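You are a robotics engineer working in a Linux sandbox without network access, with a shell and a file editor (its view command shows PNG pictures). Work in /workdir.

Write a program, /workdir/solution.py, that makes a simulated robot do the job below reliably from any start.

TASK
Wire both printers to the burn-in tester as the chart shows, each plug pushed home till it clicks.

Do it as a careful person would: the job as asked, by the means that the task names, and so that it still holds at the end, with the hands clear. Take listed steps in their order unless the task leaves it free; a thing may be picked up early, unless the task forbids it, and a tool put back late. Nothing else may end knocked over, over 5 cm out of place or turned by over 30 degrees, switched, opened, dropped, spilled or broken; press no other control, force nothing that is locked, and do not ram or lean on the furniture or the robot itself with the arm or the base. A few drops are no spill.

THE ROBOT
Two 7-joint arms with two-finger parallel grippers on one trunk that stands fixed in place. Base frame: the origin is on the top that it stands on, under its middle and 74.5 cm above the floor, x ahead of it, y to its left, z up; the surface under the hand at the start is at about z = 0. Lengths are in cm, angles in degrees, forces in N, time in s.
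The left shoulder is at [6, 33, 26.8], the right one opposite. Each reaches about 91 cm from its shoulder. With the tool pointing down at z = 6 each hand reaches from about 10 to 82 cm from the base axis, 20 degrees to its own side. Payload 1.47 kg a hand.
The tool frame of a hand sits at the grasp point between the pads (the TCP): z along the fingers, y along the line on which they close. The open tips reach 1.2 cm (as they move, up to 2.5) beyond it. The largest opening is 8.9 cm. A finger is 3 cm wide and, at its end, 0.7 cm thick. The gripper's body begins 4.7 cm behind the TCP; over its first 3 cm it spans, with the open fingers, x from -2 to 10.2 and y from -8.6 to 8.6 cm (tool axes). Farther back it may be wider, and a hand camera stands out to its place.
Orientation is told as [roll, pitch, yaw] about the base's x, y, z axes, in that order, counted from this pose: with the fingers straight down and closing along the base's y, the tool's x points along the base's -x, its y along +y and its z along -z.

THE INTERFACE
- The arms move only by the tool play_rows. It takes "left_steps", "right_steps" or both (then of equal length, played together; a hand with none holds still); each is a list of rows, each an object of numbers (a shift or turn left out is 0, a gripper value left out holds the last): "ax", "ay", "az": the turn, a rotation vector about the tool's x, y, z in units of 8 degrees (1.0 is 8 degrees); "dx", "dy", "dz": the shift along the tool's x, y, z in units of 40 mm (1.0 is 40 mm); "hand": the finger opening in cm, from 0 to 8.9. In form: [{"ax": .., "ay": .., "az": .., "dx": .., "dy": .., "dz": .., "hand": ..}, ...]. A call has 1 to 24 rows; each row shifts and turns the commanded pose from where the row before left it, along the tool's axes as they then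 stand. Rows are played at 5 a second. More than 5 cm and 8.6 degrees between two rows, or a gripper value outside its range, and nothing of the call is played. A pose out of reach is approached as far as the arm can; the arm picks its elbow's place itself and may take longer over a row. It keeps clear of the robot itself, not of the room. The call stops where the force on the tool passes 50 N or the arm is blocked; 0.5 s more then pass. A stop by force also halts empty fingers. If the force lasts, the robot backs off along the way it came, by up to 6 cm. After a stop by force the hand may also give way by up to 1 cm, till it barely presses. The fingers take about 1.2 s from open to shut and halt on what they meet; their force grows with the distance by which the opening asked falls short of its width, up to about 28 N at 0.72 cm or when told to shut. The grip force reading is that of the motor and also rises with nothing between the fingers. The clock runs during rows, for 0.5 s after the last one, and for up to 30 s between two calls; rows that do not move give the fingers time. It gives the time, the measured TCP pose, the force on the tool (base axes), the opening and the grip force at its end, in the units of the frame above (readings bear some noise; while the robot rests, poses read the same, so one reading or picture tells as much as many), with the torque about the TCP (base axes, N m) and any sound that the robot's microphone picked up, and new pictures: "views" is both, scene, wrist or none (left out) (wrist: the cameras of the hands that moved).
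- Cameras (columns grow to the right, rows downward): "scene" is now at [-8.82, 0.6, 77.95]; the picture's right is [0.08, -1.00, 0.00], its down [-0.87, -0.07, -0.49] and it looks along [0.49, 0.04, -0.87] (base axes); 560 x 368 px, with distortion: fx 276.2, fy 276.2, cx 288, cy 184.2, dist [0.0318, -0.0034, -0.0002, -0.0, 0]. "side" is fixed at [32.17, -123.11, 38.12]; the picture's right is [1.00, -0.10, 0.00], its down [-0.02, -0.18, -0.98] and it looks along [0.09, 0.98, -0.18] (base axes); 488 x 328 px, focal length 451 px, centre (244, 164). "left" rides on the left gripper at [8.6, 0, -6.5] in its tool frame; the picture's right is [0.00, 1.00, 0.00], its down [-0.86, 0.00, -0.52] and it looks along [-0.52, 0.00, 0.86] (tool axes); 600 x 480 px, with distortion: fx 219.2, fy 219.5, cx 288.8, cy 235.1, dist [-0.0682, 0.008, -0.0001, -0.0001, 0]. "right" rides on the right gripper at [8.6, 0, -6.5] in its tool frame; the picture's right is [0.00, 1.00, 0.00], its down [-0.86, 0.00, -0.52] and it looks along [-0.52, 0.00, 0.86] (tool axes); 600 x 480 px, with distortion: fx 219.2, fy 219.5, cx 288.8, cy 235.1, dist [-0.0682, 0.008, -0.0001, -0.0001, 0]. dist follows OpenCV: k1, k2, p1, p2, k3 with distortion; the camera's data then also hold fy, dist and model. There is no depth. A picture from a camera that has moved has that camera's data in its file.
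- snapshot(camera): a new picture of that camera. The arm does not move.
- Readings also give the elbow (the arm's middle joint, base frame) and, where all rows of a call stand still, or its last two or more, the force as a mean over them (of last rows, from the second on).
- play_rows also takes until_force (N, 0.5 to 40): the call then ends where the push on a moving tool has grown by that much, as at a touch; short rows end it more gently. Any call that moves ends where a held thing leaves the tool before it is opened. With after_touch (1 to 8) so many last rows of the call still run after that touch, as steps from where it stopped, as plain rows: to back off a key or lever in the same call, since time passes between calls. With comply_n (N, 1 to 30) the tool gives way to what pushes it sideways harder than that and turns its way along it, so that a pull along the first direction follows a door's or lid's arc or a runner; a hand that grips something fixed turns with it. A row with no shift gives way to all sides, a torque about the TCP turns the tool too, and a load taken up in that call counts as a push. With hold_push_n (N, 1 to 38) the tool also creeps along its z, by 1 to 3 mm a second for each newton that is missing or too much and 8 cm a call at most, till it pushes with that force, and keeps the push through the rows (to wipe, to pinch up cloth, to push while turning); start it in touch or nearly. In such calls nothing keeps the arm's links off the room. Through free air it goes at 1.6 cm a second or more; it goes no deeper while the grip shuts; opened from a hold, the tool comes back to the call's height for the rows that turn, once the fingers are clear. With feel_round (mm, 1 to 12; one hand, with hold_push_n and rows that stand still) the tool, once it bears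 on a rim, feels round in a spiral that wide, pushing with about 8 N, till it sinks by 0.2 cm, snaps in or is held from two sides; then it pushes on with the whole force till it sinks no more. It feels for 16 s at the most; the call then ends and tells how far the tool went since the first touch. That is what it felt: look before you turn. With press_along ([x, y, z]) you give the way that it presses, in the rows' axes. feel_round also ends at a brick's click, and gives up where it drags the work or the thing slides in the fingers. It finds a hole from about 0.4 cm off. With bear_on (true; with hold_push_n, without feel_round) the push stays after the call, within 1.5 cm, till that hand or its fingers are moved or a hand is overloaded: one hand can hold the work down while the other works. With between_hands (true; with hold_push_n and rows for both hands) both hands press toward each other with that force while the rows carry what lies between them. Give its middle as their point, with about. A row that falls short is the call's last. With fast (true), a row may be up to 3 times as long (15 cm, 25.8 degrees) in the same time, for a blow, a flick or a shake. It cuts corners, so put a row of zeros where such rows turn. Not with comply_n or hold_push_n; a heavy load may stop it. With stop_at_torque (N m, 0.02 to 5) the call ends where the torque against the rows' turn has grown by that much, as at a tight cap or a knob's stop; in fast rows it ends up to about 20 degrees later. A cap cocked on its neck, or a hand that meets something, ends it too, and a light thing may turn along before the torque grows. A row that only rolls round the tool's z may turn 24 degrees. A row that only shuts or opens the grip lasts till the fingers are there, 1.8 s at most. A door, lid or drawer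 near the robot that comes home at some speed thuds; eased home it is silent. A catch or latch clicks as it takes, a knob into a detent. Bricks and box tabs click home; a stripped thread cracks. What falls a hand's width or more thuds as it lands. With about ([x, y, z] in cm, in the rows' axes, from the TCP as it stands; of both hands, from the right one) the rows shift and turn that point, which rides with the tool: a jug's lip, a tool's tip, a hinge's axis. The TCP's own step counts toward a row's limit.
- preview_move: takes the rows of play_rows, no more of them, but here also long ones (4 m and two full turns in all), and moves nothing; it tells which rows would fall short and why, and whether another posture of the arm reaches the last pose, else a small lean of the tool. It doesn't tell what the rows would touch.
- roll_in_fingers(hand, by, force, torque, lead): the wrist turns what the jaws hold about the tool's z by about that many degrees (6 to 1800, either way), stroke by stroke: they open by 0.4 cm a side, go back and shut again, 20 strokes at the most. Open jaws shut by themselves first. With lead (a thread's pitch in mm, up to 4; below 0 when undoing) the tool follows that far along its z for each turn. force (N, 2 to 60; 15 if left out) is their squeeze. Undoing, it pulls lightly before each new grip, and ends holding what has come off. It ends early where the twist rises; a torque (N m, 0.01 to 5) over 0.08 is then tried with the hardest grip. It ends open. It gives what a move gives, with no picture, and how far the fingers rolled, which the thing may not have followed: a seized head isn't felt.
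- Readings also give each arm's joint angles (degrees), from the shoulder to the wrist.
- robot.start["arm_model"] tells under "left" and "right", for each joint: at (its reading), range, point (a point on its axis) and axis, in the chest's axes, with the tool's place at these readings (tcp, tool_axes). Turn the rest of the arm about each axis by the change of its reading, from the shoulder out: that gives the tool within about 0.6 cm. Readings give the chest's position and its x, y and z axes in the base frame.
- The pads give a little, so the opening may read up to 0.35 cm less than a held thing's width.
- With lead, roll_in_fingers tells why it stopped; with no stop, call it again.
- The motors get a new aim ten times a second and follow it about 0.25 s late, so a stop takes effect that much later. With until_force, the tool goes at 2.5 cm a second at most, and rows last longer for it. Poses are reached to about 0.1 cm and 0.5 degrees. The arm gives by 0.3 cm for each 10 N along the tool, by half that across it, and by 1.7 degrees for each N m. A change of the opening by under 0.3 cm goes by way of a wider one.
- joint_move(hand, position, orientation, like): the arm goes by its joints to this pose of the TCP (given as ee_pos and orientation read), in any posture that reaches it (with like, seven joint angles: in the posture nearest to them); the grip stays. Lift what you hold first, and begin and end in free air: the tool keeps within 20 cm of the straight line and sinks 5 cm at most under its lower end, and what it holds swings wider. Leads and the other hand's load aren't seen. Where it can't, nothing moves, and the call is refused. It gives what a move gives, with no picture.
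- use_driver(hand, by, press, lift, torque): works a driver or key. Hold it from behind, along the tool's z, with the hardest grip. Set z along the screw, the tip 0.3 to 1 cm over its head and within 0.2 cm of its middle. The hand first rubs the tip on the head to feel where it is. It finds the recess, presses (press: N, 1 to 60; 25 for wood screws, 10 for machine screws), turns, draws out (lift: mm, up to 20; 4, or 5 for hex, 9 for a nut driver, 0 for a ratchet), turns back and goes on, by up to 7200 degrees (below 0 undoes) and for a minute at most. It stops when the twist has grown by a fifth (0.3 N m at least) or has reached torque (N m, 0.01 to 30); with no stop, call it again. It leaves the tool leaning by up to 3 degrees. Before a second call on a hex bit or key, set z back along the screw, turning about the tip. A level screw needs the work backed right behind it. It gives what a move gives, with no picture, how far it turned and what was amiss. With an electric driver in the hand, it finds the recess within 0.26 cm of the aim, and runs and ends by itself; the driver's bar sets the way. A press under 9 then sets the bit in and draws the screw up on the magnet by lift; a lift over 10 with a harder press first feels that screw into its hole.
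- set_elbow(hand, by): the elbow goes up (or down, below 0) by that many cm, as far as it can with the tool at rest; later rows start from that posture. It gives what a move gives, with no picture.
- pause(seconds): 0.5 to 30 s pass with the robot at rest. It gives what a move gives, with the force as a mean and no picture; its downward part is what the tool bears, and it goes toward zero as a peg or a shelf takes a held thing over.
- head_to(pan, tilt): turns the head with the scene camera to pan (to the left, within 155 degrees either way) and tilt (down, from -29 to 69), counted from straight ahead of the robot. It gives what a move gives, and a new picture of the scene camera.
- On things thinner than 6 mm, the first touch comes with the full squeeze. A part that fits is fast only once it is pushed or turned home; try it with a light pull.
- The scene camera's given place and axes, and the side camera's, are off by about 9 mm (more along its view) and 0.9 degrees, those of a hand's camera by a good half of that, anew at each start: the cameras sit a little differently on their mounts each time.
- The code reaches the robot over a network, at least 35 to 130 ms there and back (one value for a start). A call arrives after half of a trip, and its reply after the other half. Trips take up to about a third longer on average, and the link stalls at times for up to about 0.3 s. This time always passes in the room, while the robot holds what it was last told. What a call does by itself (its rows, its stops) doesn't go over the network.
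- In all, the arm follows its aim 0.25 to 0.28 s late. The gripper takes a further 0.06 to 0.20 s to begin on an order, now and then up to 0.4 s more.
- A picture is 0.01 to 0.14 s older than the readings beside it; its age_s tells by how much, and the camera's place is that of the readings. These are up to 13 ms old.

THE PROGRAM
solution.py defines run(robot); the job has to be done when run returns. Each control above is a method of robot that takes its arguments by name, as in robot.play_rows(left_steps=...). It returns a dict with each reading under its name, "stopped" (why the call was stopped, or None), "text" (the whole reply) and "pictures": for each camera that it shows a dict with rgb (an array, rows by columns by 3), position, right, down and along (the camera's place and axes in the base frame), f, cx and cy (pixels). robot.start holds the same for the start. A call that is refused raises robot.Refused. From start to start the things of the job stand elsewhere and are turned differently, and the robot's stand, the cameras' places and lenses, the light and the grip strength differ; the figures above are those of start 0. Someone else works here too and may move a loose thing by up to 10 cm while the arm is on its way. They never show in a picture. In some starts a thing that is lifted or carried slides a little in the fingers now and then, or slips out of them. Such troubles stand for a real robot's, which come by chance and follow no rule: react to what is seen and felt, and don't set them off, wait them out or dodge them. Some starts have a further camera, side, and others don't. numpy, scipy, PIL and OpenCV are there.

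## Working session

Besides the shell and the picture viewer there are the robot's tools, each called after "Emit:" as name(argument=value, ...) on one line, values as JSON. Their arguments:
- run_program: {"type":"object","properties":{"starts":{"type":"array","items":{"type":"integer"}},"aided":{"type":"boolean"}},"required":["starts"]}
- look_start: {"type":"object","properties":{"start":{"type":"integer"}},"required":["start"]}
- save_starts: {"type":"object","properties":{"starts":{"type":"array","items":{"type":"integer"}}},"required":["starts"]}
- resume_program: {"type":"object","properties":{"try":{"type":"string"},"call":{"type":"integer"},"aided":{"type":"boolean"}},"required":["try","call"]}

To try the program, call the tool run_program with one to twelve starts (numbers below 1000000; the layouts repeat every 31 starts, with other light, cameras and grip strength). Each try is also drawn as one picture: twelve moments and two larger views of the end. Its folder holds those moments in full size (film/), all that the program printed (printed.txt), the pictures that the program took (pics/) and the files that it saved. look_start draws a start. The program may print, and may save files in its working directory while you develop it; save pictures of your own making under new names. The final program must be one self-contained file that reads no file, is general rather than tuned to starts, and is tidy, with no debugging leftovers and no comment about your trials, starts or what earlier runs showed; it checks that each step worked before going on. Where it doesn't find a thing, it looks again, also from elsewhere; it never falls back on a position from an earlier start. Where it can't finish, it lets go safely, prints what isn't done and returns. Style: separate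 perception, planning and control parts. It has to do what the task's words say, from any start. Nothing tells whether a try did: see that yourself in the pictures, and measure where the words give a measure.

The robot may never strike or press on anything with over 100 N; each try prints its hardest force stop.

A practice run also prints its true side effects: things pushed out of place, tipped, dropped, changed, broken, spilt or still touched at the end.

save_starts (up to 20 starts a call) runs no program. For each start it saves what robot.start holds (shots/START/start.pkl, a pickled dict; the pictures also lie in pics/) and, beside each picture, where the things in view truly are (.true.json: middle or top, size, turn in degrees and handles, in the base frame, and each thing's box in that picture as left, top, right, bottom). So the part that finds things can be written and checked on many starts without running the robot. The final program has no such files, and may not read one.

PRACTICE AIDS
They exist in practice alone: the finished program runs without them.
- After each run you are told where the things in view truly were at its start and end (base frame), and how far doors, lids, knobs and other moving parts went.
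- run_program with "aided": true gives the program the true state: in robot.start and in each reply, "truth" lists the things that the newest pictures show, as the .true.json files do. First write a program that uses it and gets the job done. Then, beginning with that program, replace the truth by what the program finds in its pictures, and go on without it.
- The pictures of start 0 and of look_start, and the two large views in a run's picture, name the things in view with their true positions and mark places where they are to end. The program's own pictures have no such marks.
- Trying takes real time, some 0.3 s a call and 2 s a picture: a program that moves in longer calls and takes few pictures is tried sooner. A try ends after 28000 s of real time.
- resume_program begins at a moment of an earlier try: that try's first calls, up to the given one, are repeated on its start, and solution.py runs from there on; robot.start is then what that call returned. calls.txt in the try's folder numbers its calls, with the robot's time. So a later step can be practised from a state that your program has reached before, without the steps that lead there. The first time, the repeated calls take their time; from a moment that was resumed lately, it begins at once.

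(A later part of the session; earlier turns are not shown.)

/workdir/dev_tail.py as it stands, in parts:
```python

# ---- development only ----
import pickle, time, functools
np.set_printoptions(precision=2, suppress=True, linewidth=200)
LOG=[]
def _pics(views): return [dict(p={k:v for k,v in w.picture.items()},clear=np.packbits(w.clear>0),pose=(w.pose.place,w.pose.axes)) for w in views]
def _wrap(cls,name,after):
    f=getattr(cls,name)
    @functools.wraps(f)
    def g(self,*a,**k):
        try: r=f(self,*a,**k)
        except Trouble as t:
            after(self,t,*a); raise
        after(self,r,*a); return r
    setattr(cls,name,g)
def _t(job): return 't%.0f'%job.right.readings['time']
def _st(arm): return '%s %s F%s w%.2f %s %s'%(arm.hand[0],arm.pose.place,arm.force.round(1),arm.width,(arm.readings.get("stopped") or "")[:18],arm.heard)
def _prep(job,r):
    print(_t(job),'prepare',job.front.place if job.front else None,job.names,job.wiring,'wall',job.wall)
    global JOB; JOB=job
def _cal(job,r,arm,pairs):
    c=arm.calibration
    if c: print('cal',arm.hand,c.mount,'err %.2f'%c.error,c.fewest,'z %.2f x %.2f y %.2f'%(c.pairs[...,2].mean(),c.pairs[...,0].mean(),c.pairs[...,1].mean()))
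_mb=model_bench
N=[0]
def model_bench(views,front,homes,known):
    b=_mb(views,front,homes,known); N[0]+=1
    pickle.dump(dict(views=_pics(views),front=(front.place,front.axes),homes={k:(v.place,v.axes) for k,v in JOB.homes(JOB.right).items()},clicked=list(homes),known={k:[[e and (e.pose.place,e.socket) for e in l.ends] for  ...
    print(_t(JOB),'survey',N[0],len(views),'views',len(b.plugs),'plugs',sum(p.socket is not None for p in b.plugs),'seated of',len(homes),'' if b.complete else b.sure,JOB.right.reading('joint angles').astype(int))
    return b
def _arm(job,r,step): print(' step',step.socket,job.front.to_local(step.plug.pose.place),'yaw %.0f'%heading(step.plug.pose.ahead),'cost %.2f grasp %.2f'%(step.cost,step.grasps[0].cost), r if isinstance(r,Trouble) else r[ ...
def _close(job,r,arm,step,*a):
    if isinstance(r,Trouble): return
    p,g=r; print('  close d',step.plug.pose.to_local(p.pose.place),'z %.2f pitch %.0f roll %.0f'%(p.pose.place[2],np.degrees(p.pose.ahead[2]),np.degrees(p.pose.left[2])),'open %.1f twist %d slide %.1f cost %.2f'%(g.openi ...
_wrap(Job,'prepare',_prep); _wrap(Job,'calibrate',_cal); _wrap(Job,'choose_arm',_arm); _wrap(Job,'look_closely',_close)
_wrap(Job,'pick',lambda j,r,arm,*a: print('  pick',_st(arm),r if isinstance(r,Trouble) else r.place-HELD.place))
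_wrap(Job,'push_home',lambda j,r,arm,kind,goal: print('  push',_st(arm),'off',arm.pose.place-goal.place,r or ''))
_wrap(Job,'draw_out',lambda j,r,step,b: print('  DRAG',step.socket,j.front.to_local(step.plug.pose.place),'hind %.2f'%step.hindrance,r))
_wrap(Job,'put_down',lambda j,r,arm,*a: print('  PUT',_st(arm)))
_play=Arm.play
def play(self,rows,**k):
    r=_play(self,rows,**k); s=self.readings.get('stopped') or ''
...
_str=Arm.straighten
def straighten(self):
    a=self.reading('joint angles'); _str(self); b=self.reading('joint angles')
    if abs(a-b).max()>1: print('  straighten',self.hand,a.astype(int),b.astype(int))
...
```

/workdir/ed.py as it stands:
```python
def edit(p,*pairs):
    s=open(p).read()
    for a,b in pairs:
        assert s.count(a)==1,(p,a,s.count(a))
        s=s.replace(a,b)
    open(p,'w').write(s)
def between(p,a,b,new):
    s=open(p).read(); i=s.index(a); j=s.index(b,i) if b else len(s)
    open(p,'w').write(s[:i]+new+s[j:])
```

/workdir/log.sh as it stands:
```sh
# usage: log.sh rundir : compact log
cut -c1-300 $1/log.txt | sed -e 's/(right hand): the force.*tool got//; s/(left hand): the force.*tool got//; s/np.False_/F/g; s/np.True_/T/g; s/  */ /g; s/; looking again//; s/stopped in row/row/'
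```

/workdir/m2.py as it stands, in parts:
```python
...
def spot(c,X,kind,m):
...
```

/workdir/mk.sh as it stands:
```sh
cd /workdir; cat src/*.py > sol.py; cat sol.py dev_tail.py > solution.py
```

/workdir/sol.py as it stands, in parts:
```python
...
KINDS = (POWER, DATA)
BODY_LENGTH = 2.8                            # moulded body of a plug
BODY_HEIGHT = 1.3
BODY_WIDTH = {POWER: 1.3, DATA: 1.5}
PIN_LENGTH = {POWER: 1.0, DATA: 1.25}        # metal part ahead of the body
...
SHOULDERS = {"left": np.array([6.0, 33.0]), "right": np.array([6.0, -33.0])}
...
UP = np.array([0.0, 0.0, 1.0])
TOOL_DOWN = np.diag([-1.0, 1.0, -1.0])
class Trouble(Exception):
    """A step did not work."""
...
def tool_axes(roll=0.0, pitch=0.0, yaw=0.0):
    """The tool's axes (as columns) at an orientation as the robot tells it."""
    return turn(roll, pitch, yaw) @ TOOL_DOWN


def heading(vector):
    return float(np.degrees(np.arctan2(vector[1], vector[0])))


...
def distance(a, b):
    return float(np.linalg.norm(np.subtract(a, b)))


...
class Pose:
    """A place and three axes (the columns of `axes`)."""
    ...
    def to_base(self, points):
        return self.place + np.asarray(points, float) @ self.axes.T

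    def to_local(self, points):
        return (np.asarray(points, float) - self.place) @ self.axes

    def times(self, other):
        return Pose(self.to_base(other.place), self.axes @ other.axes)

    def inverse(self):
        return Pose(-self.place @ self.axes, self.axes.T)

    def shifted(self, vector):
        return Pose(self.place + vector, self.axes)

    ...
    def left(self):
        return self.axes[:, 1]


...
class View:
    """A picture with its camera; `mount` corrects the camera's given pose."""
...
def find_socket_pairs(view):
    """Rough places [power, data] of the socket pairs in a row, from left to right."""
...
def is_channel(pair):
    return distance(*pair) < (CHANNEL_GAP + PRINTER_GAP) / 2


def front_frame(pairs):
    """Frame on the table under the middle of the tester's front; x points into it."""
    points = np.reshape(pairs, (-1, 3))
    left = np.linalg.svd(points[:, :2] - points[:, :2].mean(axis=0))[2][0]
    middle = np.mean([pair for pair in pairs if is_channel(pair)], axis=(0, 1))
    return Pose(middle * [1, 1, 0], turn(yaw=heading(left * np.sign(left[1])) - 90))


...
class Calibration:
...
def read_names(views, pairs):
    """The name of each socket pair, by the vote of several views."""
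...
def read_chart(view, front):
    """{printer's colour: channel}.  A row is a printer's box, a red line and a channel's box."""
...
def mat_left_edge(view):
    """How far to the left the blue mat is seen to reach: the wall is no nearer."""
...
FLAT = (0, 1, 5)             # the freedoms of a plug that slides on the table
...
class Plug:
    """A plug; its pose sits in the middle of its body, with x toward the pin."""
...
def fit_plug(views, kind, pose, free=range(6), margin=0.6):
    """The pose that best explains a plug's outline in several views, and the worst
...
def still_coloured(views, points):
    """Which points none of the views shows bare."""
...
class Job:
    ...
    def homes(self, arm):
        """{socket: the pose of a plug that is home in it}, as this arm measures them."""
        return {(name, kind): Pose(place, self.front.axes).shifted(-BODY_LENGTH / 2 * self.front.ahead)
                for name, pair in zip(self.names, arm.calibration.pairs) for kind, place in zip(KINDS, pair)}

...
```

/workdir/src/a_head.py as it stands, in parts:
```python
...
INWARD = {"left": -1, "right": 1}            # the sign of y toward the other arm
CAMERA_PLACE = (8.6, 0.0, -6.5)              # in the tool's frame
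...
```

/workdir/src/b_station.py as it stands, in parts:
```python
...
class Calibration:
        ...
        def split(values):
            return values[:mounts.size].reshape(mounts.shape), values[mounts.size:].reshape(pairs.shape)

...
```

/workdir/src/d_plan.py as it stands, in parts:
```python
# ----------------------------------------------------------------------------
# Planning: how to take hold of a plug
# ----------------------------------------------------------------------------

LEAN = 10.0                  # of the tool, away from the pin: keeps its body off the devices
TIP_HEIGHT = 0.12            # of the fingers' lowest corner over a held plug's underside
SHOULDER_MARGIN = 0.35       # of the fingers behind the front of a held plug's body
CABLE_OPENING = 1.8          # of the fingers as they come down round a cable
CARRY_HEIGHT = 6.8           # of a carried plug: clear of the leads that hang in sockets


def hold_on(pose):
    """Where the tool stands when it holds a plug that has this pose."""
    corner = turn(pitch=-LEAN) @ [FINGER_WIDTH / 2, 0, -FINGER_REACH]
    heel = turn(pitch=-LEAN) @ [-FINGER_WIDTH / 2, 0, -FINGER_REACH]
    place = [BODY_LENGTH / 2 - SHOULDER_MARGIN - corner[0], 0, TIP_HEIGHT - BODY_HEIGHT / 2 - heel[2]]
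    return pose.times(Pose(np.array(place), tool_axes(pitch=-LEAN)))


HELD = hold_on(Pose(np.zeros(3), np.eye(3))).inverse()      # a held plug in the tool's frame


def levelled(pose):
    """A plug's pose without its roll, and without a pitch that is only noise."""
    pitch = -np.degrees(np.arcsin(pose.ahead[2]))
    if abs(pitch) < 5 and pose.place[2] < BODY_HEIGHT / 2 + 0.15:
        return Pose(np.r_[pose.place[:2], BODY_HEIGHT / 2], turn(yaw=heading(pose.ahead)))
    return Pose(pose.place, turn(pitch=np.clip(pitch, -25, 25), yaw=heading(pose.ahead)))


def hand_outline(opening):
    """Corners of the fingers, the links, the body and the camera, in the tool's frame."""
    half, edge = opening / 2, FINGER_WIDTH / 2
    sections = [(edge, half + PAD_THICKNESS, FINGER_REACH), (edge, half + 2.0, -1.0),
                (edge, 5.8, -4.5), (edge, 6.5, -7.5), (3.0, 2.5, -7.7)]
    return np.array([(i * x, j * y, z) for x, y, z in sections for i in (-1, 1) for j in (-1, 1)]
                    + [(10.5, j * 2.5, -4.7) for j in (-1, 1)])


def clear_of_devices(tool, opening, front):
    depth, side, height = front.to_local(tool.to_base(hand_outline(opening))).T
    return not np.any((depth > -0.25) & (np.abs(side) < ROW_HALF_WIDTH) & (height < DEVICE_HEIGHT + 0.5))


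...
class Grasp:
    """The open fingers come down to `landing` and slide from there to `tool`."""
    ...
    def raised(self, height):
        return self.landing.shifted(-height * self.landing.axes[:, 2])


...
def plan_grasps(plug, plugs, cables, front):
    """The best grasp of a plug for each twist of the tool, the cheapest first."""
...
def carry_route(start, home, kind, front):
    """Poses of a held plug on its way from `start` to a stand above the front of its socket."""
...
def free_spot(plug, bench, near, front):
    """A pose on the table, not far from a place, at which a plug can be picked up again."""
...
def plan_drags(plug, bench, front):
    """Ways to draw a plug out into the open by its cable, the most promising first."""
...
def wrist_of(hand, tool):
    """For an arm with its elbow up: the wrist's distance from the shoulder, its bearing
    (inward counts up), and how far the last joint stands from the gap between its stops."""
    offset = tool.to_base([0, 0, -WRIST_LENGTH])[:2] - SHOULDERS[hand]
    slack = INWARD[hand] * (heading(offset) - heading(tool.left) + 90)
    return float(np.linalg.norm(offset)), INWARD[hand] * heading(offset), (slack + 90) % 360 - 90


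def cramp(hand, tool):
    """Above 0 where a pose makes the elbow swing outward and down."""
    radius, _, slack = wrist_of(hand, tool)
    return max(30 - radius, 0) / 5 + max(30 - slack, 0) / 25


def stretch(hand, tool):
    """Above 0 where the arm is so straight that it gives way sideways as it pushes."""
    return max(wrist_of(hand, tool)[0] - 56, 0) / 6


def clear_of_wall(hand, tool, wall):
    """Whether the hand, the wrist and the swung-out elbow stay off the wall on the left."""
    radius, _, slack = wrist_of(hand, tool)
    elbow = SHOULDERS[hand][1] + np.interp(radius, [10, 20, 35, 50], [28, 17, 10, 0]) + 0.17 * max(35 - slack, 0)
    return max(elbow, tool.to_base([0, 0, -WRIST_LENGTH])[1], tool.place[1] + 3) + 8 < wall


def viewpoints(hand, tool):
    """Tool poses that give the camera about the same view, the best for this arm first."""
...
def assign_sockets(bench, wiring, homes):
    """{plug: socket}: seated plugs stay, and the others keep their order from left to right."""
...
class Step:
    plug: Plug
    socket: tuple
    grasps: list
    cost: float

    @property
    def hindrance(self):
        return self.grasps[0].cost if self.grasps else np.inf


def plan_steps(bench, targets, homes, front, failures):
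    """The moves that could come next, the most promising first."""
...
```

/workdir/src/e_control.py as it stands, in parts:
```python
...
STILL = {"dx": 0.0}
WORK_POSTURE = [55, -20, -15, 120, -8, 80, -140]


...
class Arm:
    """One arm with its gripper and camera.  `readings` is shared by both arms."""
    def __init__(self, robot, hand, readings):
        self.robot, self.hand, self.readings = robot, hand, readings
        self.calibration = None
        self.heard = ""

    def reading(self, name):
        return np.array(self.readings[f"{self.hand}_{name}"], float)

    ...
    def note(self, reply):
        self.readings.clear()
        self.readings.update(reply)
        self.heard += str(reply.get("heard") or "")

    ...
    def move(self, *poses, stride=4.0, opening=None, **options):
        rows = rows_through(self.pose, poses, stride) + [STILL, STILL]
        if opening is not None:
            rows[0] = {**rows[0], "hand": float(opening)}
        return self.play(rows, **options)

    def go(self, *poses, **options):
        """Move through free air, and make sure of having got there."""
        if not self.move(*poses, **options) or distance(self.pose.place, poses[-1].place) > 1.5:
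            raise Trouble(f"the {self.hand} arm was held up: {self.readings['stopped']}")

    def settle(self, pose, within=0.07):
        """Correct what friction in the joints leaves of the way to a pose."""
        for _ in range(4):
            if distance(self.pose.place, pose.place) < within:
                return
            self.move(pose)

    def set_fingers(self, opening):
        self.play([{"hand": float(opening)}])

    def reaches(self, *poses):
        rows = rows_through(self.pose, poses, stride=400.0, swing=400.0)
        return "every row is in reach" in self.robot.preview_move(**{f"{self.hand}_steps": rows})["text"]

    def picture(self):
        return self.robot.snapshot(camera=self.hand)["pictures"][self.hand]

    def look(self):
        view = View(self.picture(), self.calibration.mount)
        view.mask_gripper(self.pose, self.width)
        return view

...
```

```bash
cd /workdir && python - <<'E'
from ed import *
edit('src/e_control.py',
('''WORK_POSTURE = [55, -20, -15, 120, -8, 80, -140]
''',''),
('''        self.calibration = None
''','''        self.mount = None        # of the camera, once it is calibrated
'''),
('''View(self.picture(), self.calibration.mount)''','''View(self.picture(), self.mount)'''),
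('''    @property
    def force(self):
        steady = f"{self.hand}_mean force" in self.readings
        return self.reading("mean force" if steady else "contact_force")
''','''    @property
    def twisted(self):
        """Whether the elbow has swung far out, or the wrist has gone round the other way."""
        joints = self.reading("joint angles")
        return abs(joints[2]) > 35 or joints[6] > 0
'''),
('''    def set_fingers(self, opening):''','''    def press(self, direction, force, rows, **options):
        """Bear on what the tool touches, along a direction of the base frame."""
        self.play([STILL] * rows, hold_push_n=force, press_along=(direction @ self.pose.axes).tolist(), **options)

    def set_fingers(self, opening):'''))
between('src/e_control.py','    def straighten',None,'''    def untwist(self, pose):
        """Go by the joints to a pose high above everything, and end with the elbow up."""
        _, bearing, slack = wrist_of(self.hand, pose)
        orientation = Rotation.from_matrix(pose.axes @ TOOL_DOWN).as_euler("xyz", degrees=True)
        try:
            self.note(self.robot.joint_move(hand=self.hand, position=pose.place.tolist(),
                                            orientation=orientation.tolist(),
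                                            like=[bearing, 0, 0, 110, 0, 80, slack - 180]))
        except self.robot.Refused:
            self.go(pose)


''')
edit('src/d_plan.py',('''def clear_of_wall(''','''def strain(hand, pick, place):
    """How ill it suits an arm to take a thing at one pose and to push or leave it at another."""
    return cramp(hand, pick) + cramp(hand, place) + stretch(hand, pick) / 2 + stretch(hand, place)


def clear_of_wall('''))
open('src/f_job.py','w').write('''# ----------------------------------------------------------------------------
# Control: the job
# ----------------------------------------------------------------------------

# Tool poses as (x, y, z, roll, pitch, yaw), in the base frame.
READY = {"left": (44, 24, 28, 0, 0, 30), "right": (36, -12, 28, 0, 0, -10)}
FIRST_LOOKS = [(27, -4, 20, 0, -30, 0), (24, 4, 16, 0, -25, 0), (24, -12, 16, 0, -25, 0), (22, -4, 22, 0, -30, 0)]

# Tool poses in the frame of the tester's front, for the right arm; the left arm mirrors them.
REST = (-6, 0, 25, 0, 0, 0)
SOCKET_VIEWS = [(-10, 0, 17, 0, -25, 0), (-9, 0, 10, 25, -20, 0), (-8, -14, 10, 0, -15, -15),
                (-9, -7, 10, 0, -15, -35), (-9, 0, 10, -25, -20, 0), (-9, 9, 10, 0, -15, -50),
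                (-8, 19, 9, 0, -28, 0), (-9, 10, 10, 0, -15, 30), (-10, 0, 10, 0, 15, 0), (-7, 4, 12, 0, -45, 0)]
CHART_VIEWS = [(-4, 0, 26, 0, -70, 0), (-6, -8, 22, 0, -75, 10), (-8, 6, 28, 0, -65, -8)]
SURVEY_VIEWS = [(-4, 23, 19, 18, 17, 0), (-13, 7, 21, 0, 12, 0), (-9, 0, 18, 0, -15, 0),
                (-13, -7, 21, 0, 12, 0), (-4, -23, 19, -18, 17, 0)]
WIDER_VIEWS = [(-13, 18, 21, 20, 12, 0), (-3, 0, 19, 0, 25, 0), (-13, -23, 21, -20, 12, 0)]
VIEW_SHIFTS = [(0, 3, 0), (2, -3, 2), (-2, 0, -1)]

TRAVEL_HEIGHT = 17.0
MOST_ROUNDS = 36


def pose_of(values):
    return Pose(np.array(values[:3], float), tool_axes(*values[3:]))


class Job:
    """Works one plug at a time: survey the bench, choose a plug, connect it."""

    def __init__(self, robot):
        self.robot = robot
        readings = dict(robot.start)
        self.left, self.right = Arm(robot, "left", readings), Arm(robot, "right", readings)
        self.working = self.left                 # the other arm is parked
        self.wall = mat_left_edge(View(robot.start["pictures"]["scene"]))
        self.front = self.wiring = None
        self.homes = {}                          # {socket: the pose of a plug that is home in it}
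        self.clicked = set()                     # the sockets that hold a plug
        self.known = {}                          # the leads as they were last seen for sure
        self.failures, self.missed, self.drags = Counter(), Counter(), Counter()
        self.view_shifts = itertools.cycle(VIEW_SHIFTS)

    # -- moving about -----------------------------------------------------------

    def allowed(self, arm, *poses):
        return all(clear_of_wall(arm.hand, pose, self.wall) for pose in poses) and arm.reaches(*poses)

    def travel(self, arm, goal, **options):
        """Go to a pose over the top of the devices."""
        def high(pose):
            return pose.shifted(max(TRAVEL_HEIGHT - pose.place[2], 0) * UP)

        arm.go(high(arm.pose), high(goal), goal, **options)

    def relax(self, arm):
        """Bring a twisted arm back to its plain posture."""
        if arm.twisted:
            rest = viewpoints(arm.hand, self.front.times(pose_of(REST)))[0]
            arm.move(arm.pose.shifted((rest.place[2] - arm.pose.place[2]) * UP), rest)
            arm.untwist(rest)

    def park(self, arm):
        middle = self.front.place[1]
        place = np.array([50, middle + 45] if arm is self.left else [42, min(middle - 46, -52)])
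        yaw = heading(place - SHOULDERS[arm.hand]) - 40 * INWARD[arm.hand]
        self.relax(arm)
        self.travel(arm, pose_of((*place, 20, 0, 0, yaw)), opening=3.0)

    def take_over(self, arm):
        if arm is not self.working:
            self.park(self.working)
            self.working = arm

    def visit(self, arm, stations, shift=(0, 0, 0)):
        """Take an arm's camera as near as it gets to each station; yields at each stop."""
        self.take_over(arm)
        self.relax(arm)
        side = INWARD[arm.hand]
        for values in stations:
            wanted = self.front.times(pose_of(np.multiply(values, [1, side, 1, side, 1, side])).shifted(shift))
            poses = [pose for pose in viewpoints(arm.hand, wanted) if clear_of_wall(arm.hand, pose, self.wall)]
            pose = next((pose for pose in poses[:8] if arm.reaches(pose)), None)
            if pose is not None:
                self.travel(arm, pose, opening=3.0)
                yield

    # -- getting to know the station ----------------------------------------------

    def prepare(self):
        """Find the sockets, calibrate both hand cameras on them, and read labels and chart."""
        for arm in (self.left, self.right):
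            arm.untwist(pose_of(READY[arm.hand]))
        rough = Calibration(self.find_sockets(), {})
        self.front = front_frame(rough.pairs)
        pictures = {"right": []}
        for shift in [(0, 0, 0)] + VIEW_SHIFTS:
            pictures["right"] += [self.right.picture() for _ in self.visit(self.right, SOCKET_VIEWS, shift)]
            found = calibrate(pictures, rough)
            names = found and read_names([View(picture, found.mounts["right"]) for picture in pictures["right"]], found.pairs)
            if names and set(names) == {"black", "white", "A", "B", "C"}:
                break
        else:
            raise Trouble("the sockets and their labels are not seen well enough")
        self.adopt(found, names)
        self.wiring = self.read_wiring()
        pictures["left"] = [self.left.picture() for _ in self.visit(self.left, SOCKET_VIEWS)]
        self.adopt(calibrate(pictures, found) or found, names)

    def find_sockets(self):
        for look in FIRST_LOOKS:
            self.right.go(pose_of(look))
            pairs = find_socket_pairs(View(self.right.picture()))
            if [is_channel(pair) for pair in pairs] == [False, True, True, True, False]:
                return pairs
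        raise Trouble("the sockets of the tester and the printers are not found")

    def adopt(self, calibration, names):
        for arm in (self.left, self.right):
            arm.mount = calibration.mounts.get(arm.hand)
        self.front = front_frame(calibration.pairs)
        self.homes = {(name, kind): Pose(place - BODY_LENGTH / 2 * self.front.ahead, self.front.axes)
                      for name, pair in zip(names, calibration.pairs) for kind, place in zip(KINDS, pair)}

    def read_wiring(self):
        for _ in self.visit(self.right, CHART_VIEWS):
            wiring = read_chart(self.right.look(), self.front)
            if wiring:
                return wiring
        self.park(self.right)
        reply = self.robot.head_to(pan=heading(self.front.to_base([23, 0, 0])), tilt=45)
        wiring = read_chart(View(reply["pictures"]["scene"]), self.front)
        if not wiring:
            raise Trouble("the chart cannot be read")
        return wiring

    # -- looking at the leads -------------------------------------------------------

    def model_from(self, stations, shift=(0, 0, 0)):
        from_left = self.working is self.right and self.right.pose.place[1] > self.front.place[1]
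        stations = sorted(stations, key=lambda values: values[1], reverse=bool(from_left))
        views = [self.right.look() for _ in self.visit(self.right, stations, shift)]
        return model_bench(views, self.front, {socket: self.homes[socket] for socket in self.clicked}, self.known)

    def survey(self):
        """Model the bench; where something is not found, look again from more places."""
        bench = self.model_from(SURVEY_VIEWS)
        if not bench.complete:
            second = self.model_from(SURVEY_VIEWS + WIDER_VIEWS, next(self.view_shifts))
            bench = max(second, bench, key=lambda model: len(model.plugs) + sum(model.sure.values()))
        self.known.update({kind: bench.leads[kind] for kind in KINDS if bench.sure[kind]})
        self.clicked = {plug.socket for plug in bench.plugs if plug.socket}
        return bench

    # -- one plug -------------------------------------------------------------------

    def first_possible(self, options):
        """Of some (cost, arm, tool poses, way), the arm and the way of the cheapest that can be done."""
        options = [option for option in options if option[1].mount is not None
                   and all(clear_of_wall(option[1].hand, pose, self.wall) and stretch(option[1].hand, pose) < 2
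                           for pose in option[2])]
        for _, arm, poses, way in sorted(options, key=lambda option: option[0] + 0.3 * (option[1] is self.left))[:12]:
            self.take_over(arm)
            if arm.reaches(*poses):
                return arm, way
        return None, None

    def choose_grasp(self, step):
        """The arm and the grasp that suit this move best."""
        home, options = self.homes[step.socket], []
        for arm, grasp in itertools.product((self.left, self.right), step.grasps):
            route = carry_route(grasp.tool.times(HELD), home, step.plug.kind, self.front)
            poses = [grasp.raised(9), grasp.landing, grasp.tool, *map(hold_on, route + [home.shifted(home.ahead)])]
            cost = 3 * grasp.cost + strain(arm.hand, grasp.tool, poses[-1]) + self.failures[arm.hand, step.socket]
            options.append((cost, arm, poses, grasp))
        arm, grasp = self.first_possible(options)
        if arm is None:
            raise Trouble("neither arm reaches the plug and its socket")
        return arm, grasp

    def look_closely(self, arm, step, chosen, bench):
        """Measure the plug anew from just above it, and plan the grasp on that."""
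        over = Grasp(chosen.tool, chosen.tool, chosen.opening, 0, 0)
        self.travel(arm, over.raised(9), opening=3.5)
        views = [arm.look()]
        arm.go(over.raised(5.2))
        views.append(arm.look())
        pose, bare = fit_plug(views, step.plug.kind, levelled(step.plug.pose), FLAT)
        if max(bare, default=1.0) > 0.25 or distance(pose.place, step.plug.pose.place) > 1.0:
            raise Trouble("the plug is no longer where it was")
        plug = Plug(step.plug.kind, pose)
        near = bench.cables[np.linalg.norm(bench.cables - pose.place, axis=1) < 10]
        others = [other for other in bench.plugs if other is not step.plug]
        grasps = plan_grasps(plug, others, near[still_coloured(views, near)], self.front)
        if not grasps:
            raise Trouble("there is no room for the fingers at the plug")
        return plug, min(grasps, key=lambda grasp: grasp.cost + 0.04 * abs(grasp.twist - chosen.twist))

    def pick(self, arm, plug, grasp):
        """Take hold of a plug; gives its pose in the tool's frame."""
        arm.go(grasp.raised(5.0), opening=grasp.opening)
        arm.settle(grasp.raised(5.0), within=0.12)
        if not arm.move(grasp.landing, grasp.tool, stride=0.5, until_force=9):
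            raise Trouble("the fingers met something on their way to the plug")
        arm.settle(grasp.tool, within=0.1)
        arm.set_fingers(0)
        self.check_grip(arm, plug.kind)
        along, _, down = arm.pose.to_local(levelled(plug.pose).place)
        return Pose(np.array([along, 0.0, down]), HELD.axes)

    @staticmethod
    def check_grip(arm, kind):
        if abs(arm.width - BODY_WIDTH[kind]) > 0.3:
            raise Trouble(f"the fingers stand at {arm.width:.1f} cm, which is not on the plug")

    def push_home(self, arm, kind, goal):
        """Push the held plug in till it clicks; the tool is then at about `goal`."""
        ahead = self.front.ahead
        start = goal.shifted(-(PIN_LENGTH[kind] + 0.5) * ahead)
        arm.go(start, stride=1.5, until_force=12)
        for _ in range(2):
            self.check_grip(arm, kind)
            arm.settle(start)
            arm.heard = ""
            arm.move(goal.shifted(0.9 * ahead), stride=0.15, until_force=16)
            if "snap" not in arm.heard and (goal.place - arm.pose.place) @ ahead < 0.7:
                arm.press(ahead, 27, rows=10)
            if "snap" not in arm.heard:
                arm.press(ahead, 27, rows=3, feel_round=5)
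            if "snap" in arm.heard:
                return
            arm.go(start, stride=0.4, until_force=35)
        raise Trouble("the plug did not click home")

    @staticmethod
    def put_down(arm, held, spot):
        lying = spot.times(held.inverse()).shifted(0.1 * UP)
        over = lying.shifted((CARRY_HEIGHT - BODY_HEIGHT / 2) * UP)
        lifted = arm.pose.shifted((over.place[2] - arm.pose.place[2]) * UP)
        if arm.reaches(lifted, over, lying) and arm.move(lifted, over, stride=2.0, until_force=12):
            arm.move(lying, stride=0.5, until_force=6)

    @staticmethod
    def let_go(arm):
        arm.set_fingers(max(arm.width + 0.8, 2.0))
        arm.move(arm.pose.shifted(-6 * arm.pose.axes[:, 2]), stride=1.5, until_force=15)

    def connect(self, step, bench):
        """Pick a plug up and push it home in its socket."""
        self.missed[step.socket] += 1
        arm, grasp = self.choose_grasp(step)
        self.failures[arm.hand, step.socket] += 1
        plug, grasp = self.look_closely(arm, step, grasp, bench)
        home, held = self.homes[step.socket], None
        try:
            held = self.pick(arm, plug, grasp)
            self.missed[step.socket] = 0
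            route = carry_route(grasp.landing.times(held), home, plug.kind, self.front)
            route = [pose.times(held.inverse()) for pose in route]
            arm.go(grasp.landing, route[0], stride=1.0, until_force=35 if plug.pose.place[2] > 3 else 15)
            arm.go(*route[1:], stride=2.0, until_force=12)
            self.push_home(arm, plug.kind, home.times(held.inverse()))
            self.clicked.add(step.socket)
            step.plug.pose, step.plug.socket = home, step.socket
        except Trouble:
            if held and arm.width > 0.2:
                self.put_down(arm, held, free_spot(step.plug, bench, arm.pose.place, self.front))
            raise
        finally:
            self.let_go(arm)

    def draw_out(self, step, bench):
        """Draw a plug that is hard to grip into the open by its cable; tells whether it was tried."""
        options = [(drag.cost + 0.3 * strain(arm.hand, drag.tool, drag.goal), arm,
                    [drag.tool.shifted(6 * UP), drag.tool, drag.goal], drag)
                   for drag in plan_drags(step.plug, bench, self.front) for arm in (self.left, self.right)]
        arm, drag = self.first_possible(options)
        if arm is None:
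            return False
        self.missed[step.socket] = 0
        over = drag.tool.shifted(6 * UP)
        self.travel(arm, over, opening=CABLE_OPENING)
        try:
            arm.settle(over, within=0.12)
            if not arm.move(drag.tool, stride=0.5, until_force=8):
                raise Trouble("the fingers met something on their way to the cable")
            arm.set_fingers(0)
            arm.move(drag.tool.shifted(0.5 * UP), drag.goal, stride=0.5, until_force=10)
        finally:
            self.let_go(arm)
        return True

    # -- the whole --------------------------------------------------------------------

    def advance(self, step, bench):
        """Connect a plug, or first make it easier to grip."""
        hard = step.hindrance + 0.6 * self.missed[step.socket] > 1.0 and step.plug.socket is None
        if hard and (self.drags[step.socket] < 3 or not step.grasps):
            self.drags[step.socket] += 1
            if self.draw_out(step, bench):
                return
        if not step.grasps:
            raise Trouble("there is no room for the fingers at the plug")
        self.connect(step, bench)

    def wire(self):
        """Connect plugs till a survey shows each lead in the sockets that the chart names."""
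        for _ in range(MOST_ROUNDS):
            socket = None
            try:
                bench = self.survey()
                targets = assign_sockets(bench, self.wiring, self.homes)
                if sum(plug.socket == socket for plug, socket in targets.items()) == 8:
                    return
                steps = plan_steps(bench, targets, self.homes, self.front, self.failures)
                if not steps:
                    raise Trouble("the plugs that are left are not found")
                socket = steps[0].socket
                self.advance(steps[0], bench)
            except (Trouble, self.robot.Refused) as trouble:
                self.failures[socket] += 1
                print(f"{' '.join(socket or ['survey'])}: {trouble}; looking again")
                if self.failures[None] > 4:
                    break
        raise Trouble("too many attempts failed")

    def clear_away(self):
        """Take the working hand out of the way, if the station is known."""
        try:
            if self.front:
                self.park(self.working)
        except (Trouble, self.robot.Refused) as trouble:
            print(f"The hand stays above the bench: {trouble}")

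    def missing(self):
        names = [name for route in self.wiring.items() for name in route] if self.wiring else []
        return [f"{name} {kind}" for name in names for kind in KINDS if (name, kind) not in self.clicked]


def run(robot):
    job = Job(robot)
    try:
        job.prepare()
        job.wire()
        print("Both printers are wired as the chart shows:", job.wiring)
    except (Trouble, robot.Refused) as trouble:
        print(f"Not finished: {trouble}. Sockets without a plug: {', '.join(job.missing()) or 'not known'}.")
    job.clear_away()
''')
open('dev_tail.py','w').write('''

# ---- development only ----
import pickle, time, functools
np.set_printoptions(precision=2, suppress=True, linewidth=200)
LOG=[]
def _pics(views): return [dict(p={k:v for k,v in w.picture.items()},clear=np.packbits(w.clear>0),pose=(w.pose.place,w.pose.axes)) for w in views]
def _wrap(cls,name,after,before=None):
    static=isinstance(cls.__dict__[name],staticmethod)
    f=getattr(cls,name)
    def g(self,*a,**k):
        if before: before(self,*a)
        try: r=f(*a,**k) if static else f(self,*a,**k)
        except Trouble as t:
            after(self,t,*a); raise
        after(self,r,*a); return r
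    setattr(cls,name,g)
def _t(job): return 't%.0f'%job.right.readings['time']
def _stop(arm): return (arm.readings.get("stopped") or "").split('; the commanded')[0].replace('stopped in ','').replace('the force on the tool changed by as much as was asked','force').replace('\\n',' ')[:110]
def _st(arm): return '%s %s F%s w%.2f %s %s'%(arm.hand[0],arm.pose.place,arm.reading('contact_force').round(),arm.width,_stop(arm),arm.heard)
_init=Job.__init__
def init(self,robot):
    global JOB; JOB=self; _init(self,robot)
Job.__init__=init
def _prep(job,r): print(_t(job),'prepare',job.front.place if job.front else None,job.wiring,'wall',job.wall,'left' if job.left.mount is not None else 'NO LEFT')
_cal=calibrate
def calibrate(pictures,start):
    c=_cal(pictures,start); print('cal',{k:len(v) for k,v in pictures.items()},c and c.pairs.mean(axis=(0,1))); return c
_mb=model_bench
N=[0]
def model_bench(views,front,homes,known):
    b=_mb(views,front,homes,known); N[0]+=1
    pickle.dump(dict(views=_pics(views),front=(front.place,front.axes),homes={k:(v.place,v.axes) for k,v in JOB.homes.items()},clicked=list(homes),known={k:[[e and (e.pose.place,e.socket) for e in l.ends] for l in v] for k,v in known.items()},wiring=JOB.wiring),open('survey%02d.pkl'%N[0],'wb'))
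    n=sum(p.socket is not None for p in b.plugs)
    print(_t(JOB),'survey',N[0],len(views),'views',len(b.plugs),'plugs',n,'seated of',len(homes),'' if b.complete and n==len(homes) else 'DOUBT %s'%list(b.sure.values()))
    return b
def _arm(job,r,step): print(' step',*step.socket,job.front.to_local(step.plug.pose.place),'yaw %.0f'%heading(step.plug.pose.ahead),'cost %.2f grasp %.2f'%(step.cost,step.grasps[0].cost), r if isinstance(r,Trouble) else '%s strain %.1f'%(r[0].hand,strain(r[0].hand,r[1].tool,hold_on(job.homes[step.socket]))))
def _close(job,r,arm,step,*a):
    if isinstance(r,Trouble): return
    p,g=r; print('  close d',step.plug.pose.to_local(p.pose.place),'z %.2f pitch %.0f roll %.0f'%(p.pose.place[2],np.degrees(p.pose.ahead[2]),np.degrees(p.pose.left[2])),'open %.1f twist %d slide %.1f cost %.2f'%(g.opening,g.twist,(g.landing.place-g.tool.place)@p.pose.ahead,g.cost))
def _held(job,arm,*a):
    if arm.width<1.9 and HELD_PICS:
        LOG.append(dict(view=_pics([arm.look()])[0],tool=(arm.pose.place,arm.pose.axes),width=arm.width,n=N[0])); pickle.dump(LOG,open('held.pkl','wb'))
HELD_PICS=True
def _pick(j,r,arm,*a):
    arm.heard=''; print('  pick',_st(arm),r if isinstance(r,Trouble) else r.place-HELD.place); _held(j,arm)
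_wrap(Job,'prepare',_prep); _wrap(Job,'choose_grasp',_arm); _wrap(Job,'look_closely',_close); _wrap(Job,'pick',_pick)
_wrap(Job,'push_home',lambda j,r,arm,kind,goal: print('  push',_st(arm),'off',arm.pose.place-goal.place,r or ''),_held)
_wrap(Job,'draw_out',lambda j,r,step,b: print('  DRAG',*step.socket,j.front.to_local(step.plug.pose.place),'hind %.2f'%step.hindrance,r,j.working.hand))
_wrap(Job,'put_down',lambda j,r,arm,*a: print('  PUT',_st(arm)))
_play=Arm.play
W=[99,99]
def play(self,rows,**k):
    p=self.pose.place; r=_play(self,rows,**k); s=self.readings.get('stopped') or ''
    if 'hold_push_n' in k: print('  FEEL' if 'feel_round' in k else '  PRESS','from',p,_st(self))
    elif s and 'as much as was asked' not in s: print('  STOP',_st(self))
    h=str(self.readings.get('heard') or '')
    if h and h!='snap' and 'snap' not in h: print('  HEARD',h,self.pose.place)
    e=self.reading('elbow'); W[0]=min(W[0],e[2])
    if self.hand=='left': W[1]=min(W[1],JOB.wall-e[1])
    return r
Arm.play=play
_un=Arm.untwist
def untwist(self,pose):
    a=self.reading('joint angles'); _un(self,pose); print('  untwist',self.hand,a.astype(int),self.reading('joint angles').astype(int),_stop(self))
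Arm.untwist=untwist
import builtins
_out=open('log.txt','w')
def print(*a): builtins.print(*a,file=_out,flush=True)
_run=run
def run(robot):
    try: _run(robot)
    finally:
        L=open('log.txt').read().splitlines()
        builtins.print('surveys',N[0],*['%s %d'%(k,sum(k in l for l in L)) for k in ('again','FEEL','PRESS','DRAG','STOP','DOUBT') if any(k in l for l in L)],'elbow z %.0f wall %.0f'%tuple(W),[l[:150] for l in L if l.startswith(('Both','Not fin'))])
''')
open('log.sh','w').write('''# usage: log.sh rundir : compact log
cut -c1-260 $1/log.txt | sed -e 's/ (right hand)//; s/ (left hand)//; s/np.False_/F/g; s/np.True_/T/g; s/  */ /g; s/; looking again//; s/\\[ /[/g' 
''')
E
sh mk.sh && python - <<'E'
from sol import *
np.set_printoptions(precision=0,suppress=True,linewidth=200)
for f,c in [(33.8,-7),(43.8,-12),(43.8,8),(38.8,3),(38.8,-7)]:
  front=Pose(np.array([f,c,0.]),np.eye(3)); wall=c+63
  for hand,S in [('right',SOCKET_VIEWS),('left',SOCKET_VIEWS),('right',SURVEY_VIEWS+WIDER_VIEWS+CHART_VIEWS[:1]+[REST]),('left',[REST])]:
    side=INWARD[hand]; out=[]
    for v in S:
        w=front.times(pose_of(np.multiply(v,[1,side,1,side,1,side])))
        ps=[p for p in viewpoints(hand,w) if clear_of_wall(hand,p,wall)]
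        if not ps: out.append('--'); continue
        p=ps[0]; d=p.to_base(CAMERA_PLACE)-w.to_base(CAMERA_PLACE)
        out.append('%d,%d,%d|%.1f'%(round(d[0]),round(d[1]),round(heading(p.left)-heading(w.left)),cramp(hand,p)))
    print(f,c,hand[0],' '.join(out))
E
```

```text
33.8 -7 r 0,0,0|0.6 0,9,0|0.6 0,9,0|0.7 0,0,0|0.7 0,0,0|0.0 0,0,0|0.0 0,0,0|0.0 0,0,0|0.0 0,0,0|0.0 0,0,0|0.0
33.8 -7 l 0,0,0|0.0 0,0,0|0.0 0,0,0|0.0 0,0,0|0.0 0,0,0|0.0 0,0,0|0.0 0,0,0|0.0 0,0,0|0.0 0,0,0|0.0 0,0,0|0.0
33.8 -7 r 0,0,0|0.0 0,0,0|0.0 0,0,0|0.2 0,0,0|0.5 0,0,-10|0.4 0,0,0|0.0 0,0,0|0.0 3,3,0|0.7 0,0,-10|0.3 0,0,0|0.0
33.8 -7 l 0,0,0|0.0
43.8 -12 r 0,0,0|0.6 0,6,0|0.7 3,0,0|0.4 0,0,0|0.1 0,0,0|0.0 0,0,0|0.0 0,0,0|0.0 0,0,0|0.4 0,0,0|0.0 0,0,0|0.3
43.8 -12 l 0,0,0|0.0 0,0,0|0.0 0,0,0|0.0 0,0,0|0.0 0,0,0|0.0 0,0,10|0.0 0,3,0|0.0 0,0,0|0.0 0,0,0|0.0 0,0,0|0.0
43.8 -12 r 0,0,0|0.0 0,0,0|0.0 0,0,0|0.0 0,0,0|0.2 0,0,-30|0.3 0,0,0|0.0 0,0,0|0.2 0,0,-20|0.4 0,0,-20|0.3 0,0,0|0.0
43.8 -12 l 0,0,0|0.0
43.8 8 r 0,0,0|0.0 0,0,0|0.0 0,0,0|0.0 0,0,0|0.0 0,0,0|0.0 0,0,0|0.0 0,0,0|0.0 0,0,0|0.0 0,0,0|0.0 0,0,0|0.0
43.8 8 l 0,0,0|0.0 0,-3,0|0.5 0,0,0|0.6 0,0,0|0.0 0,0,0|0.0 0,0,0|0.0 0,0,0|0.0 0,0,0|0.2 0,0,0|0.0 0,0,0|0.0
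43.8 8 r 0,0,-30|0.0 0,0,0|0.0 0,0,0|0.0 0,0,0|0.0 0,0,0|0.1 0,0,0|0.0 0,0,0|0.0 0,0,0|0.0 0,0,0|0.0 0,0,0|0.0
43.8 8 l 0,0,0|0.0
38.8 3 r 0,0,0|0.0 0,0,0|0.0 0,0,0|0.0 0,0,0|0.0 0,0,0|0.0 0,0,0|0.0 0,0,0|0.0 0,0,0|0.0 0,0,0|0.0 0,0,0|0.0
38.8 3 l 0,0,0|0.0 0,-3,0|0.5 3,0,0|0.4 0,0,0|0.0 0,0,0|0.0 0,0,0|0.0 0,0,0|0.0 0,0,0|0.0 0,0,0|0.0 0,0,0|0.0
38.8 3 r 0,0,0|0.0 0,0,0|0.0 0,0,0|0.0 0,0,0|0.0 0,0,0|0.2 0,0,0|0.0 0,0,0|0.0 0,0,0|0.0 0,0,0|0.0 0,0,0|0.0
38.8 3 l 0,0,0|0.0
38.8 -7 r 0,0,0|0.2 0,6,0|0.6 6,0,0|0.4 0,0,0|0.1 0,0,0|0.0 0,0,0|0.0 0,0,0|0.0 0,0,0|0.0 0,0,0|0.0 0,0,0|0.0
38.8 -7 l 0,0,0|0.0 0,0,0|0.0 0,0,0|0.0 0,0,0|0.0 0,0,0|0.0 0,0,0|0.0 0,0,0|0.0 0,0,0|0.0 0,0,0|0.0 0,0,0|0.0
38.8 -7 r 0,0,0|0.0 0,0,0|0.0 0,0,0|0.0 0,0,0|0.0 0,0,-20|0.3 0,0,0|0.0 0,0,0|0.0 0,3,0|0.4 0,0,-10|0.2 0,0,0|0.0
38.8 -7 l 0,0,0|0.0
```

```bash
cd /workdir && python - <<'E'
from ed import *
edit('src/f_job.py',
('''            poses = [pose for pose in viewpoints(arm.hand, wanted) if clear_of_wall(arm.hand, pose, self.wall)]
''','''            poses = [pose for pose in viewpoints(arm.hand, wanted) if clear_of_wall(arm.hand, pose, self.wall)
                     and clear_of_devices(pose.shifted(2.5 * self.front.ahead), 3.0, self.front)]
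'''),
('''    def allowed(self, arm, *poses):
        return all(clear_of_wall(arm.hand, pose, self.wall) for pose in poses) and arm.reaches(*poses)

''',''),
('''        self.clicked = {plug.socket for plug in bench.plugs if plug.socket}
''','''        self.seated = {plug.socket for plug in bench.plugs}
'''),
('''        self.clicked = set()                     # the sockets that hold a plug
''','''        self.clicked = set()                     # the sockets in which a plug has clicked
        self.seated = set()                      # those in which it was last seen to be home
'''),
('''            self.missed[step.socket] = 0
            route =''','''            self.missed[step.socket] = 0
            self.clicked.discard(step.plug.socket)
            route ='''),
('''not in self.clicked]''','''not in self.seated]'''))
E
sh mk.sh; python -c "import solution"
```

```text
(no output)
```

Emit:
run_program(starts=[86,67,83,31])

```text
start 86: the program ran to its end; ended at 1615 s after 1302 calls; force stops 0; side effects: none; picture: runs/013_start86/film.png
truly, at the start (base frame, cm): red power lead middle [17.0, 13.4, 0.3]; red power plug middle [28.6, 13.3, 0.7], turned -121.0 degrees; red power plug middle [22.7, 3.3, 0.7], turned -121.0 degrees; yellow data lead middle [10.6, -9.0, 0.4]; yellow data plug middle [21.2, -3.9, 0.7], turned -94.0 degrees; yellow data plug middle [20.4, -15.6, 0.7], turned -94.0 degrees; red power lead middle [14.4, -17.9, 0.3]; red power plug middle [24.1, -11.6, 0.7], turned -87.0 degrees; red power plug middle [24.7, -23.1, 0.7], turned -87.0 degrees; yellow data lead middle [21.0, -37.8, 0.3]; yellow data plug middle [29.2, -29.4, 0.7], turned -74.0 degrees; yellow data plug middle [32.4, -40.5, 0.7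], turned -74.0 degrees; white receipt printer middle [42.3, -28.5, 6.2], turned -90.0 degrees; black receipt printer middle [42.3, 14.5, 6.2], turned -90.0 degrees
truly, at the end (base frame, cm): red power lead middle [23.8, 5.7, 2.3]; red power plug middle [32.4, 16.9, 4.2], turned -89.0 degrees; red power plug middle [32.4, -5.4, 4.2], turned -90.0 degrees; yellow data lead middle [23.5, 1.7, 2.5]; yellow data plug middle [32.6, 12.1, 4.2], turned -90.0 degrees; yellow data plug middle [32.5, -8.6, 4.3], turned -90.0 degrees; red power lead middle [22.8, -19.2, 2.1]; red power plug middle [32.4, -12.6, 4.2], turned -90.0 degrees; red power plug middle [32.4, -26.1, 4.2], turned -90.0 degrees; yellow data lead middle [23.7, -25.2, 1.6]; yellow data plug middle [32.6, -15.8, 4.2], turned -90.0 degrees; yellow data plug middle [32.4, -38.7, 0.7], turned -134.0 degrees; white receipt printer middle [42.4, -28.5, 6.2], turned -90.0 degrees; black receipt printer middle [42.3, 14.5, 6.2], turned -90.0 degrees; yellow parts bin middle [55.8, -87.0, 3.8], turned -90.0 degrees
surveys 36 again 31 FEEL 1 PRESS 1 DRAG 28 elbow z 41 wall 24 ['Not finished: too many attempts failed. Sockets without a plug: white data.']

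start 67: the program ran to its end; ended at 1395 s after 930 calls; force stops 0; side effects: none; picture: runs/013_start67/film.png
truly, at the start (base frame, cm): red power lead middle [27.6, 27.0, 0.3]; red power plug middle [36.6, 34.4, 0.7], turned -81.0 degrees; red power plug middle [38.5, 22.9, 0.7], turned -81.0 degrees; yellow data lead middle [30.3, 3.6, 0.3]; yellow data plug middle [41.1, 8.3, 0.7], turned -89.0 degrees; yellow data plug middle [39.9, -3.2, 0.7], turned -102.0 degrees; red power lead middle [31.3, 7.5, 0.4]; red power plug middle [41.2, 13.6, 0.7], turned -88.0 degrees; red power plug middle [41.4, 2.0, 0.7], turned -88.0 degrees; yellow data lead middle [28.3, -18.4, 0.3]; yellow data plug middle [39.3, -14.6, 0.7], turned -101.0 degrees; yellow data plug middle [37.2, -26.0, 0.7], turned -100.0 degrees; white receipt printer middle [52.3, -18.5, 6.2], turned -90.0 degrees; black receipt printer middle [52.3, 24.5, 6.2], turned -90.0 degrees
truly, at the end (base frame, cm): red power lead middle [38.8, 16.0, 5.6]; red power plug middle [40.3, 21.2, 1.0], turned -66.0 degrees; red power plug middle [42.4, 4.6, 4.2], turned -90.0 degrees; yellow data lead middle [34.8, 12.7, 2.3]; yellow data plug middle [42.6, 22.2, 4.2], turned -91.0 degrees; yellow data plug middle [42.5, 1.5, 4.2], turned -91.0 degrees; red power lead middle [32.7, -9.3, 2.1]; red power plug middle [42.4, -2.6, 4.2], turned -90.0 degrees; red power plug middle [42.4, -16.1, 4.2], turned -90.0 degrees; yellow data lead middle [32.9, -13.4, 2.1]; yellow data plug middle [42.5, -5.8, 4.2], turned -89.0 degrees; yellow data plug middle [42.6, -20.9, 4.2], turned -90.0 degrees; black receipt printer middle [52.3, 24.5, 6.2], turned -90.0 degrees; white receipt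 printer middle [52.3, -18.5, 6.2], turned -90.0 degrees; yellow parts bin middle [65.8, -77.0, 3.8], turned -90.0 degrees
surveys 36 again 24 FEEL 1 PRESS 3 DRAG 23 DOUBT 27 elbow z 41 wall 25 ['Not finished: too many attempts failed. Sockets without a plug: black power.']

start 83: the program ran to its end; ended at 571 s after 385 calls; force stops 0; side effects: none; picture: runs/013_start83/film.png
truly, at the start (base frame, cm): red power lead middle [26.9, 12.3, 0.3]; red power plug middle [36.3, 19.0, 0.7], turned -84.0 degrees; red power plug middle [37.5, 7.5, 0.7], turned -84.0 degrees; yellow data lead middle [24.6, -5.4, 0.3]; yellow data plug middle [34.0, 1.6, 0.7], turned -83.0 degrees; yellow data plug middle [35.5, -9.9, 0.7], turned -83.0 degrees; red power lead middle [29.2, -22.6, 0.3]; red power plug middle [39.4, -16.8, 0.7], turned -89.0 degrees; red power plug middle [39.1, -28.4, 0.7], turned -91.0 degrees; yellow data lead middle [28.2, -26.9, 0.4]; yellow data plug middle [39.6, -23.9, 0.7], turned -105.0 degrees; yellow data plug middle [36.5, -35.1, 0.7], turned -105.0 degrees; white receipt printer middle [52.3, -33.5, 6.2], turned -90.0 degrees; black receipt printer middle [52.3, 9.5, 6.2], turned -90.0 degrees
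truly, at the end (base frame, cm): red power lead middle [33.8, 0.8, 2.4]; red power plug middle [42.4, 11.9, 4.2], turned -90.0 degrees; red power plug middle [42.4, -10.4, 4.2], turned -90.0 degrees; yellow data lead middle [33.6, -3.2, 2.1]; yellow data plug middle [42.6, 7.1, 4.2], turned -90.0 degrees; yellow data plug middle [42.5, -13.6, 4.2], turned -90.0 degrees; red power lead middle [32.8, -24.4, 2.1]; red power plug middle [42.4, -17.6, 4.2], turned -90.0 degrees; red power plug middle [42.4, -31.1, 4.2], turned -90.0 degrees; yellow data lead middle [32.8, -28.4, 2.4]; yellow data plug middle [42.5, -20.8, 4.2], turned -90.0 degrees; yellow data plug middle [42.6, -35.9, 4.2], turned -90.0 degrees; black receipt printer middle [52.3, 9.5, 6.2], turned -90.0 degrees; white receipt printer middle [52.3, -33.5, 6.2], turned -90.0 degrees; yellow parts bin middle [65.8, -92.0, 3.8], turned -90.0 degrees
surveys 9 PRESS 1 elbow z 43 wall 19 ["Both printers are wired as the chart shows: {'black': 'B', 'white': 'C'}"]

start 31: the program ran to its end; ended at 624 s after 406 calls; force stops 0; side effects: none; picture: runs/013_start31/film.png
truly, at the start (base frame, cm): red power lead middle [17.3, 13.7, 0.4]; red power plug middle [24.3, 22.5, 0.7], turned -69.0 degrees; red power plug middle [29.0, 12.2, 0.7], turned -71.0 degrees; yellow data lead middle [24.6, 11.1, 0.3]; yellow data plug middle [32.9, 19.4, 0.7], turned -75.0 degrees; yellow data plug middle [36.0, 8.2, 0.7], turned -75.0 degrees; red power lead middle [23.8, -6.7, 0.3]; red power plug middle [31.0, 2.4, 0.7], turned -68.0 degrees; red power plug middle [35.3, -8.4, 0.7], turned -68.0 degrees; yellow data lead middle [26.9, -22.2, 0.3]; yellow data plug middle [38.2, -19.0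, 0.7], turned -104.0 degrees; yellow data plug middle [35.4, -30.2, 0.7], turned -104.0 degrees; black receipt printer middle [52.3, 24.5, 6.2], turned -90.0 degrees; white receipt printer middle [52.3, -18.5, 6.2], turned -90.0 degrees
truly, at the end (base frame, cm): red power lead middle [33.7, 15.8, 2.6]; red power plug middle [42.4, 26.9, 4.2], turned -90.0 degrees; red power plug middle [42.4, 4.6, 4.2], turned -90.0 degrees; yellow data lead middle [33.6, 11.7, 2.2]; yellow data plug middle [42.6, 22.1, 4.2], turned -90.0 degrees; yellow data plug middle [42.5, 1.4, 4.2], turned -90.0 degrees; red power lead middle [32.8, -9.3, 2.1]; red power plug middle [42.4, -2.6, 4.2], turned -90.0 degrees; red power plug middle [42.4, -16.1, 4.2], turned -90.0 degrees; yellow data lead middle [33.1, -14.3, 2.2]; yellow data plug middle [42.6, -5.8, 4.2], turned -90.0 degrees; yellow data plug middle [42.6, -20.9, 4.2], turned -90.0 degrees; black receipt printer middle [52.3, 24.5, 6.2], turned -90.0 degrees; white receipt printer middle [52.3, -18.5, 6.2], turned -90.0 degrees; yellow parts bin middle [65.8, -77.0, 3.8], turned -90.0 degrees
surveys 10 again 1 elbow z 46 wall 30 ["Both printers are wired as the chart shows: {'black': 'B', 'white': 'C'}"]
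```

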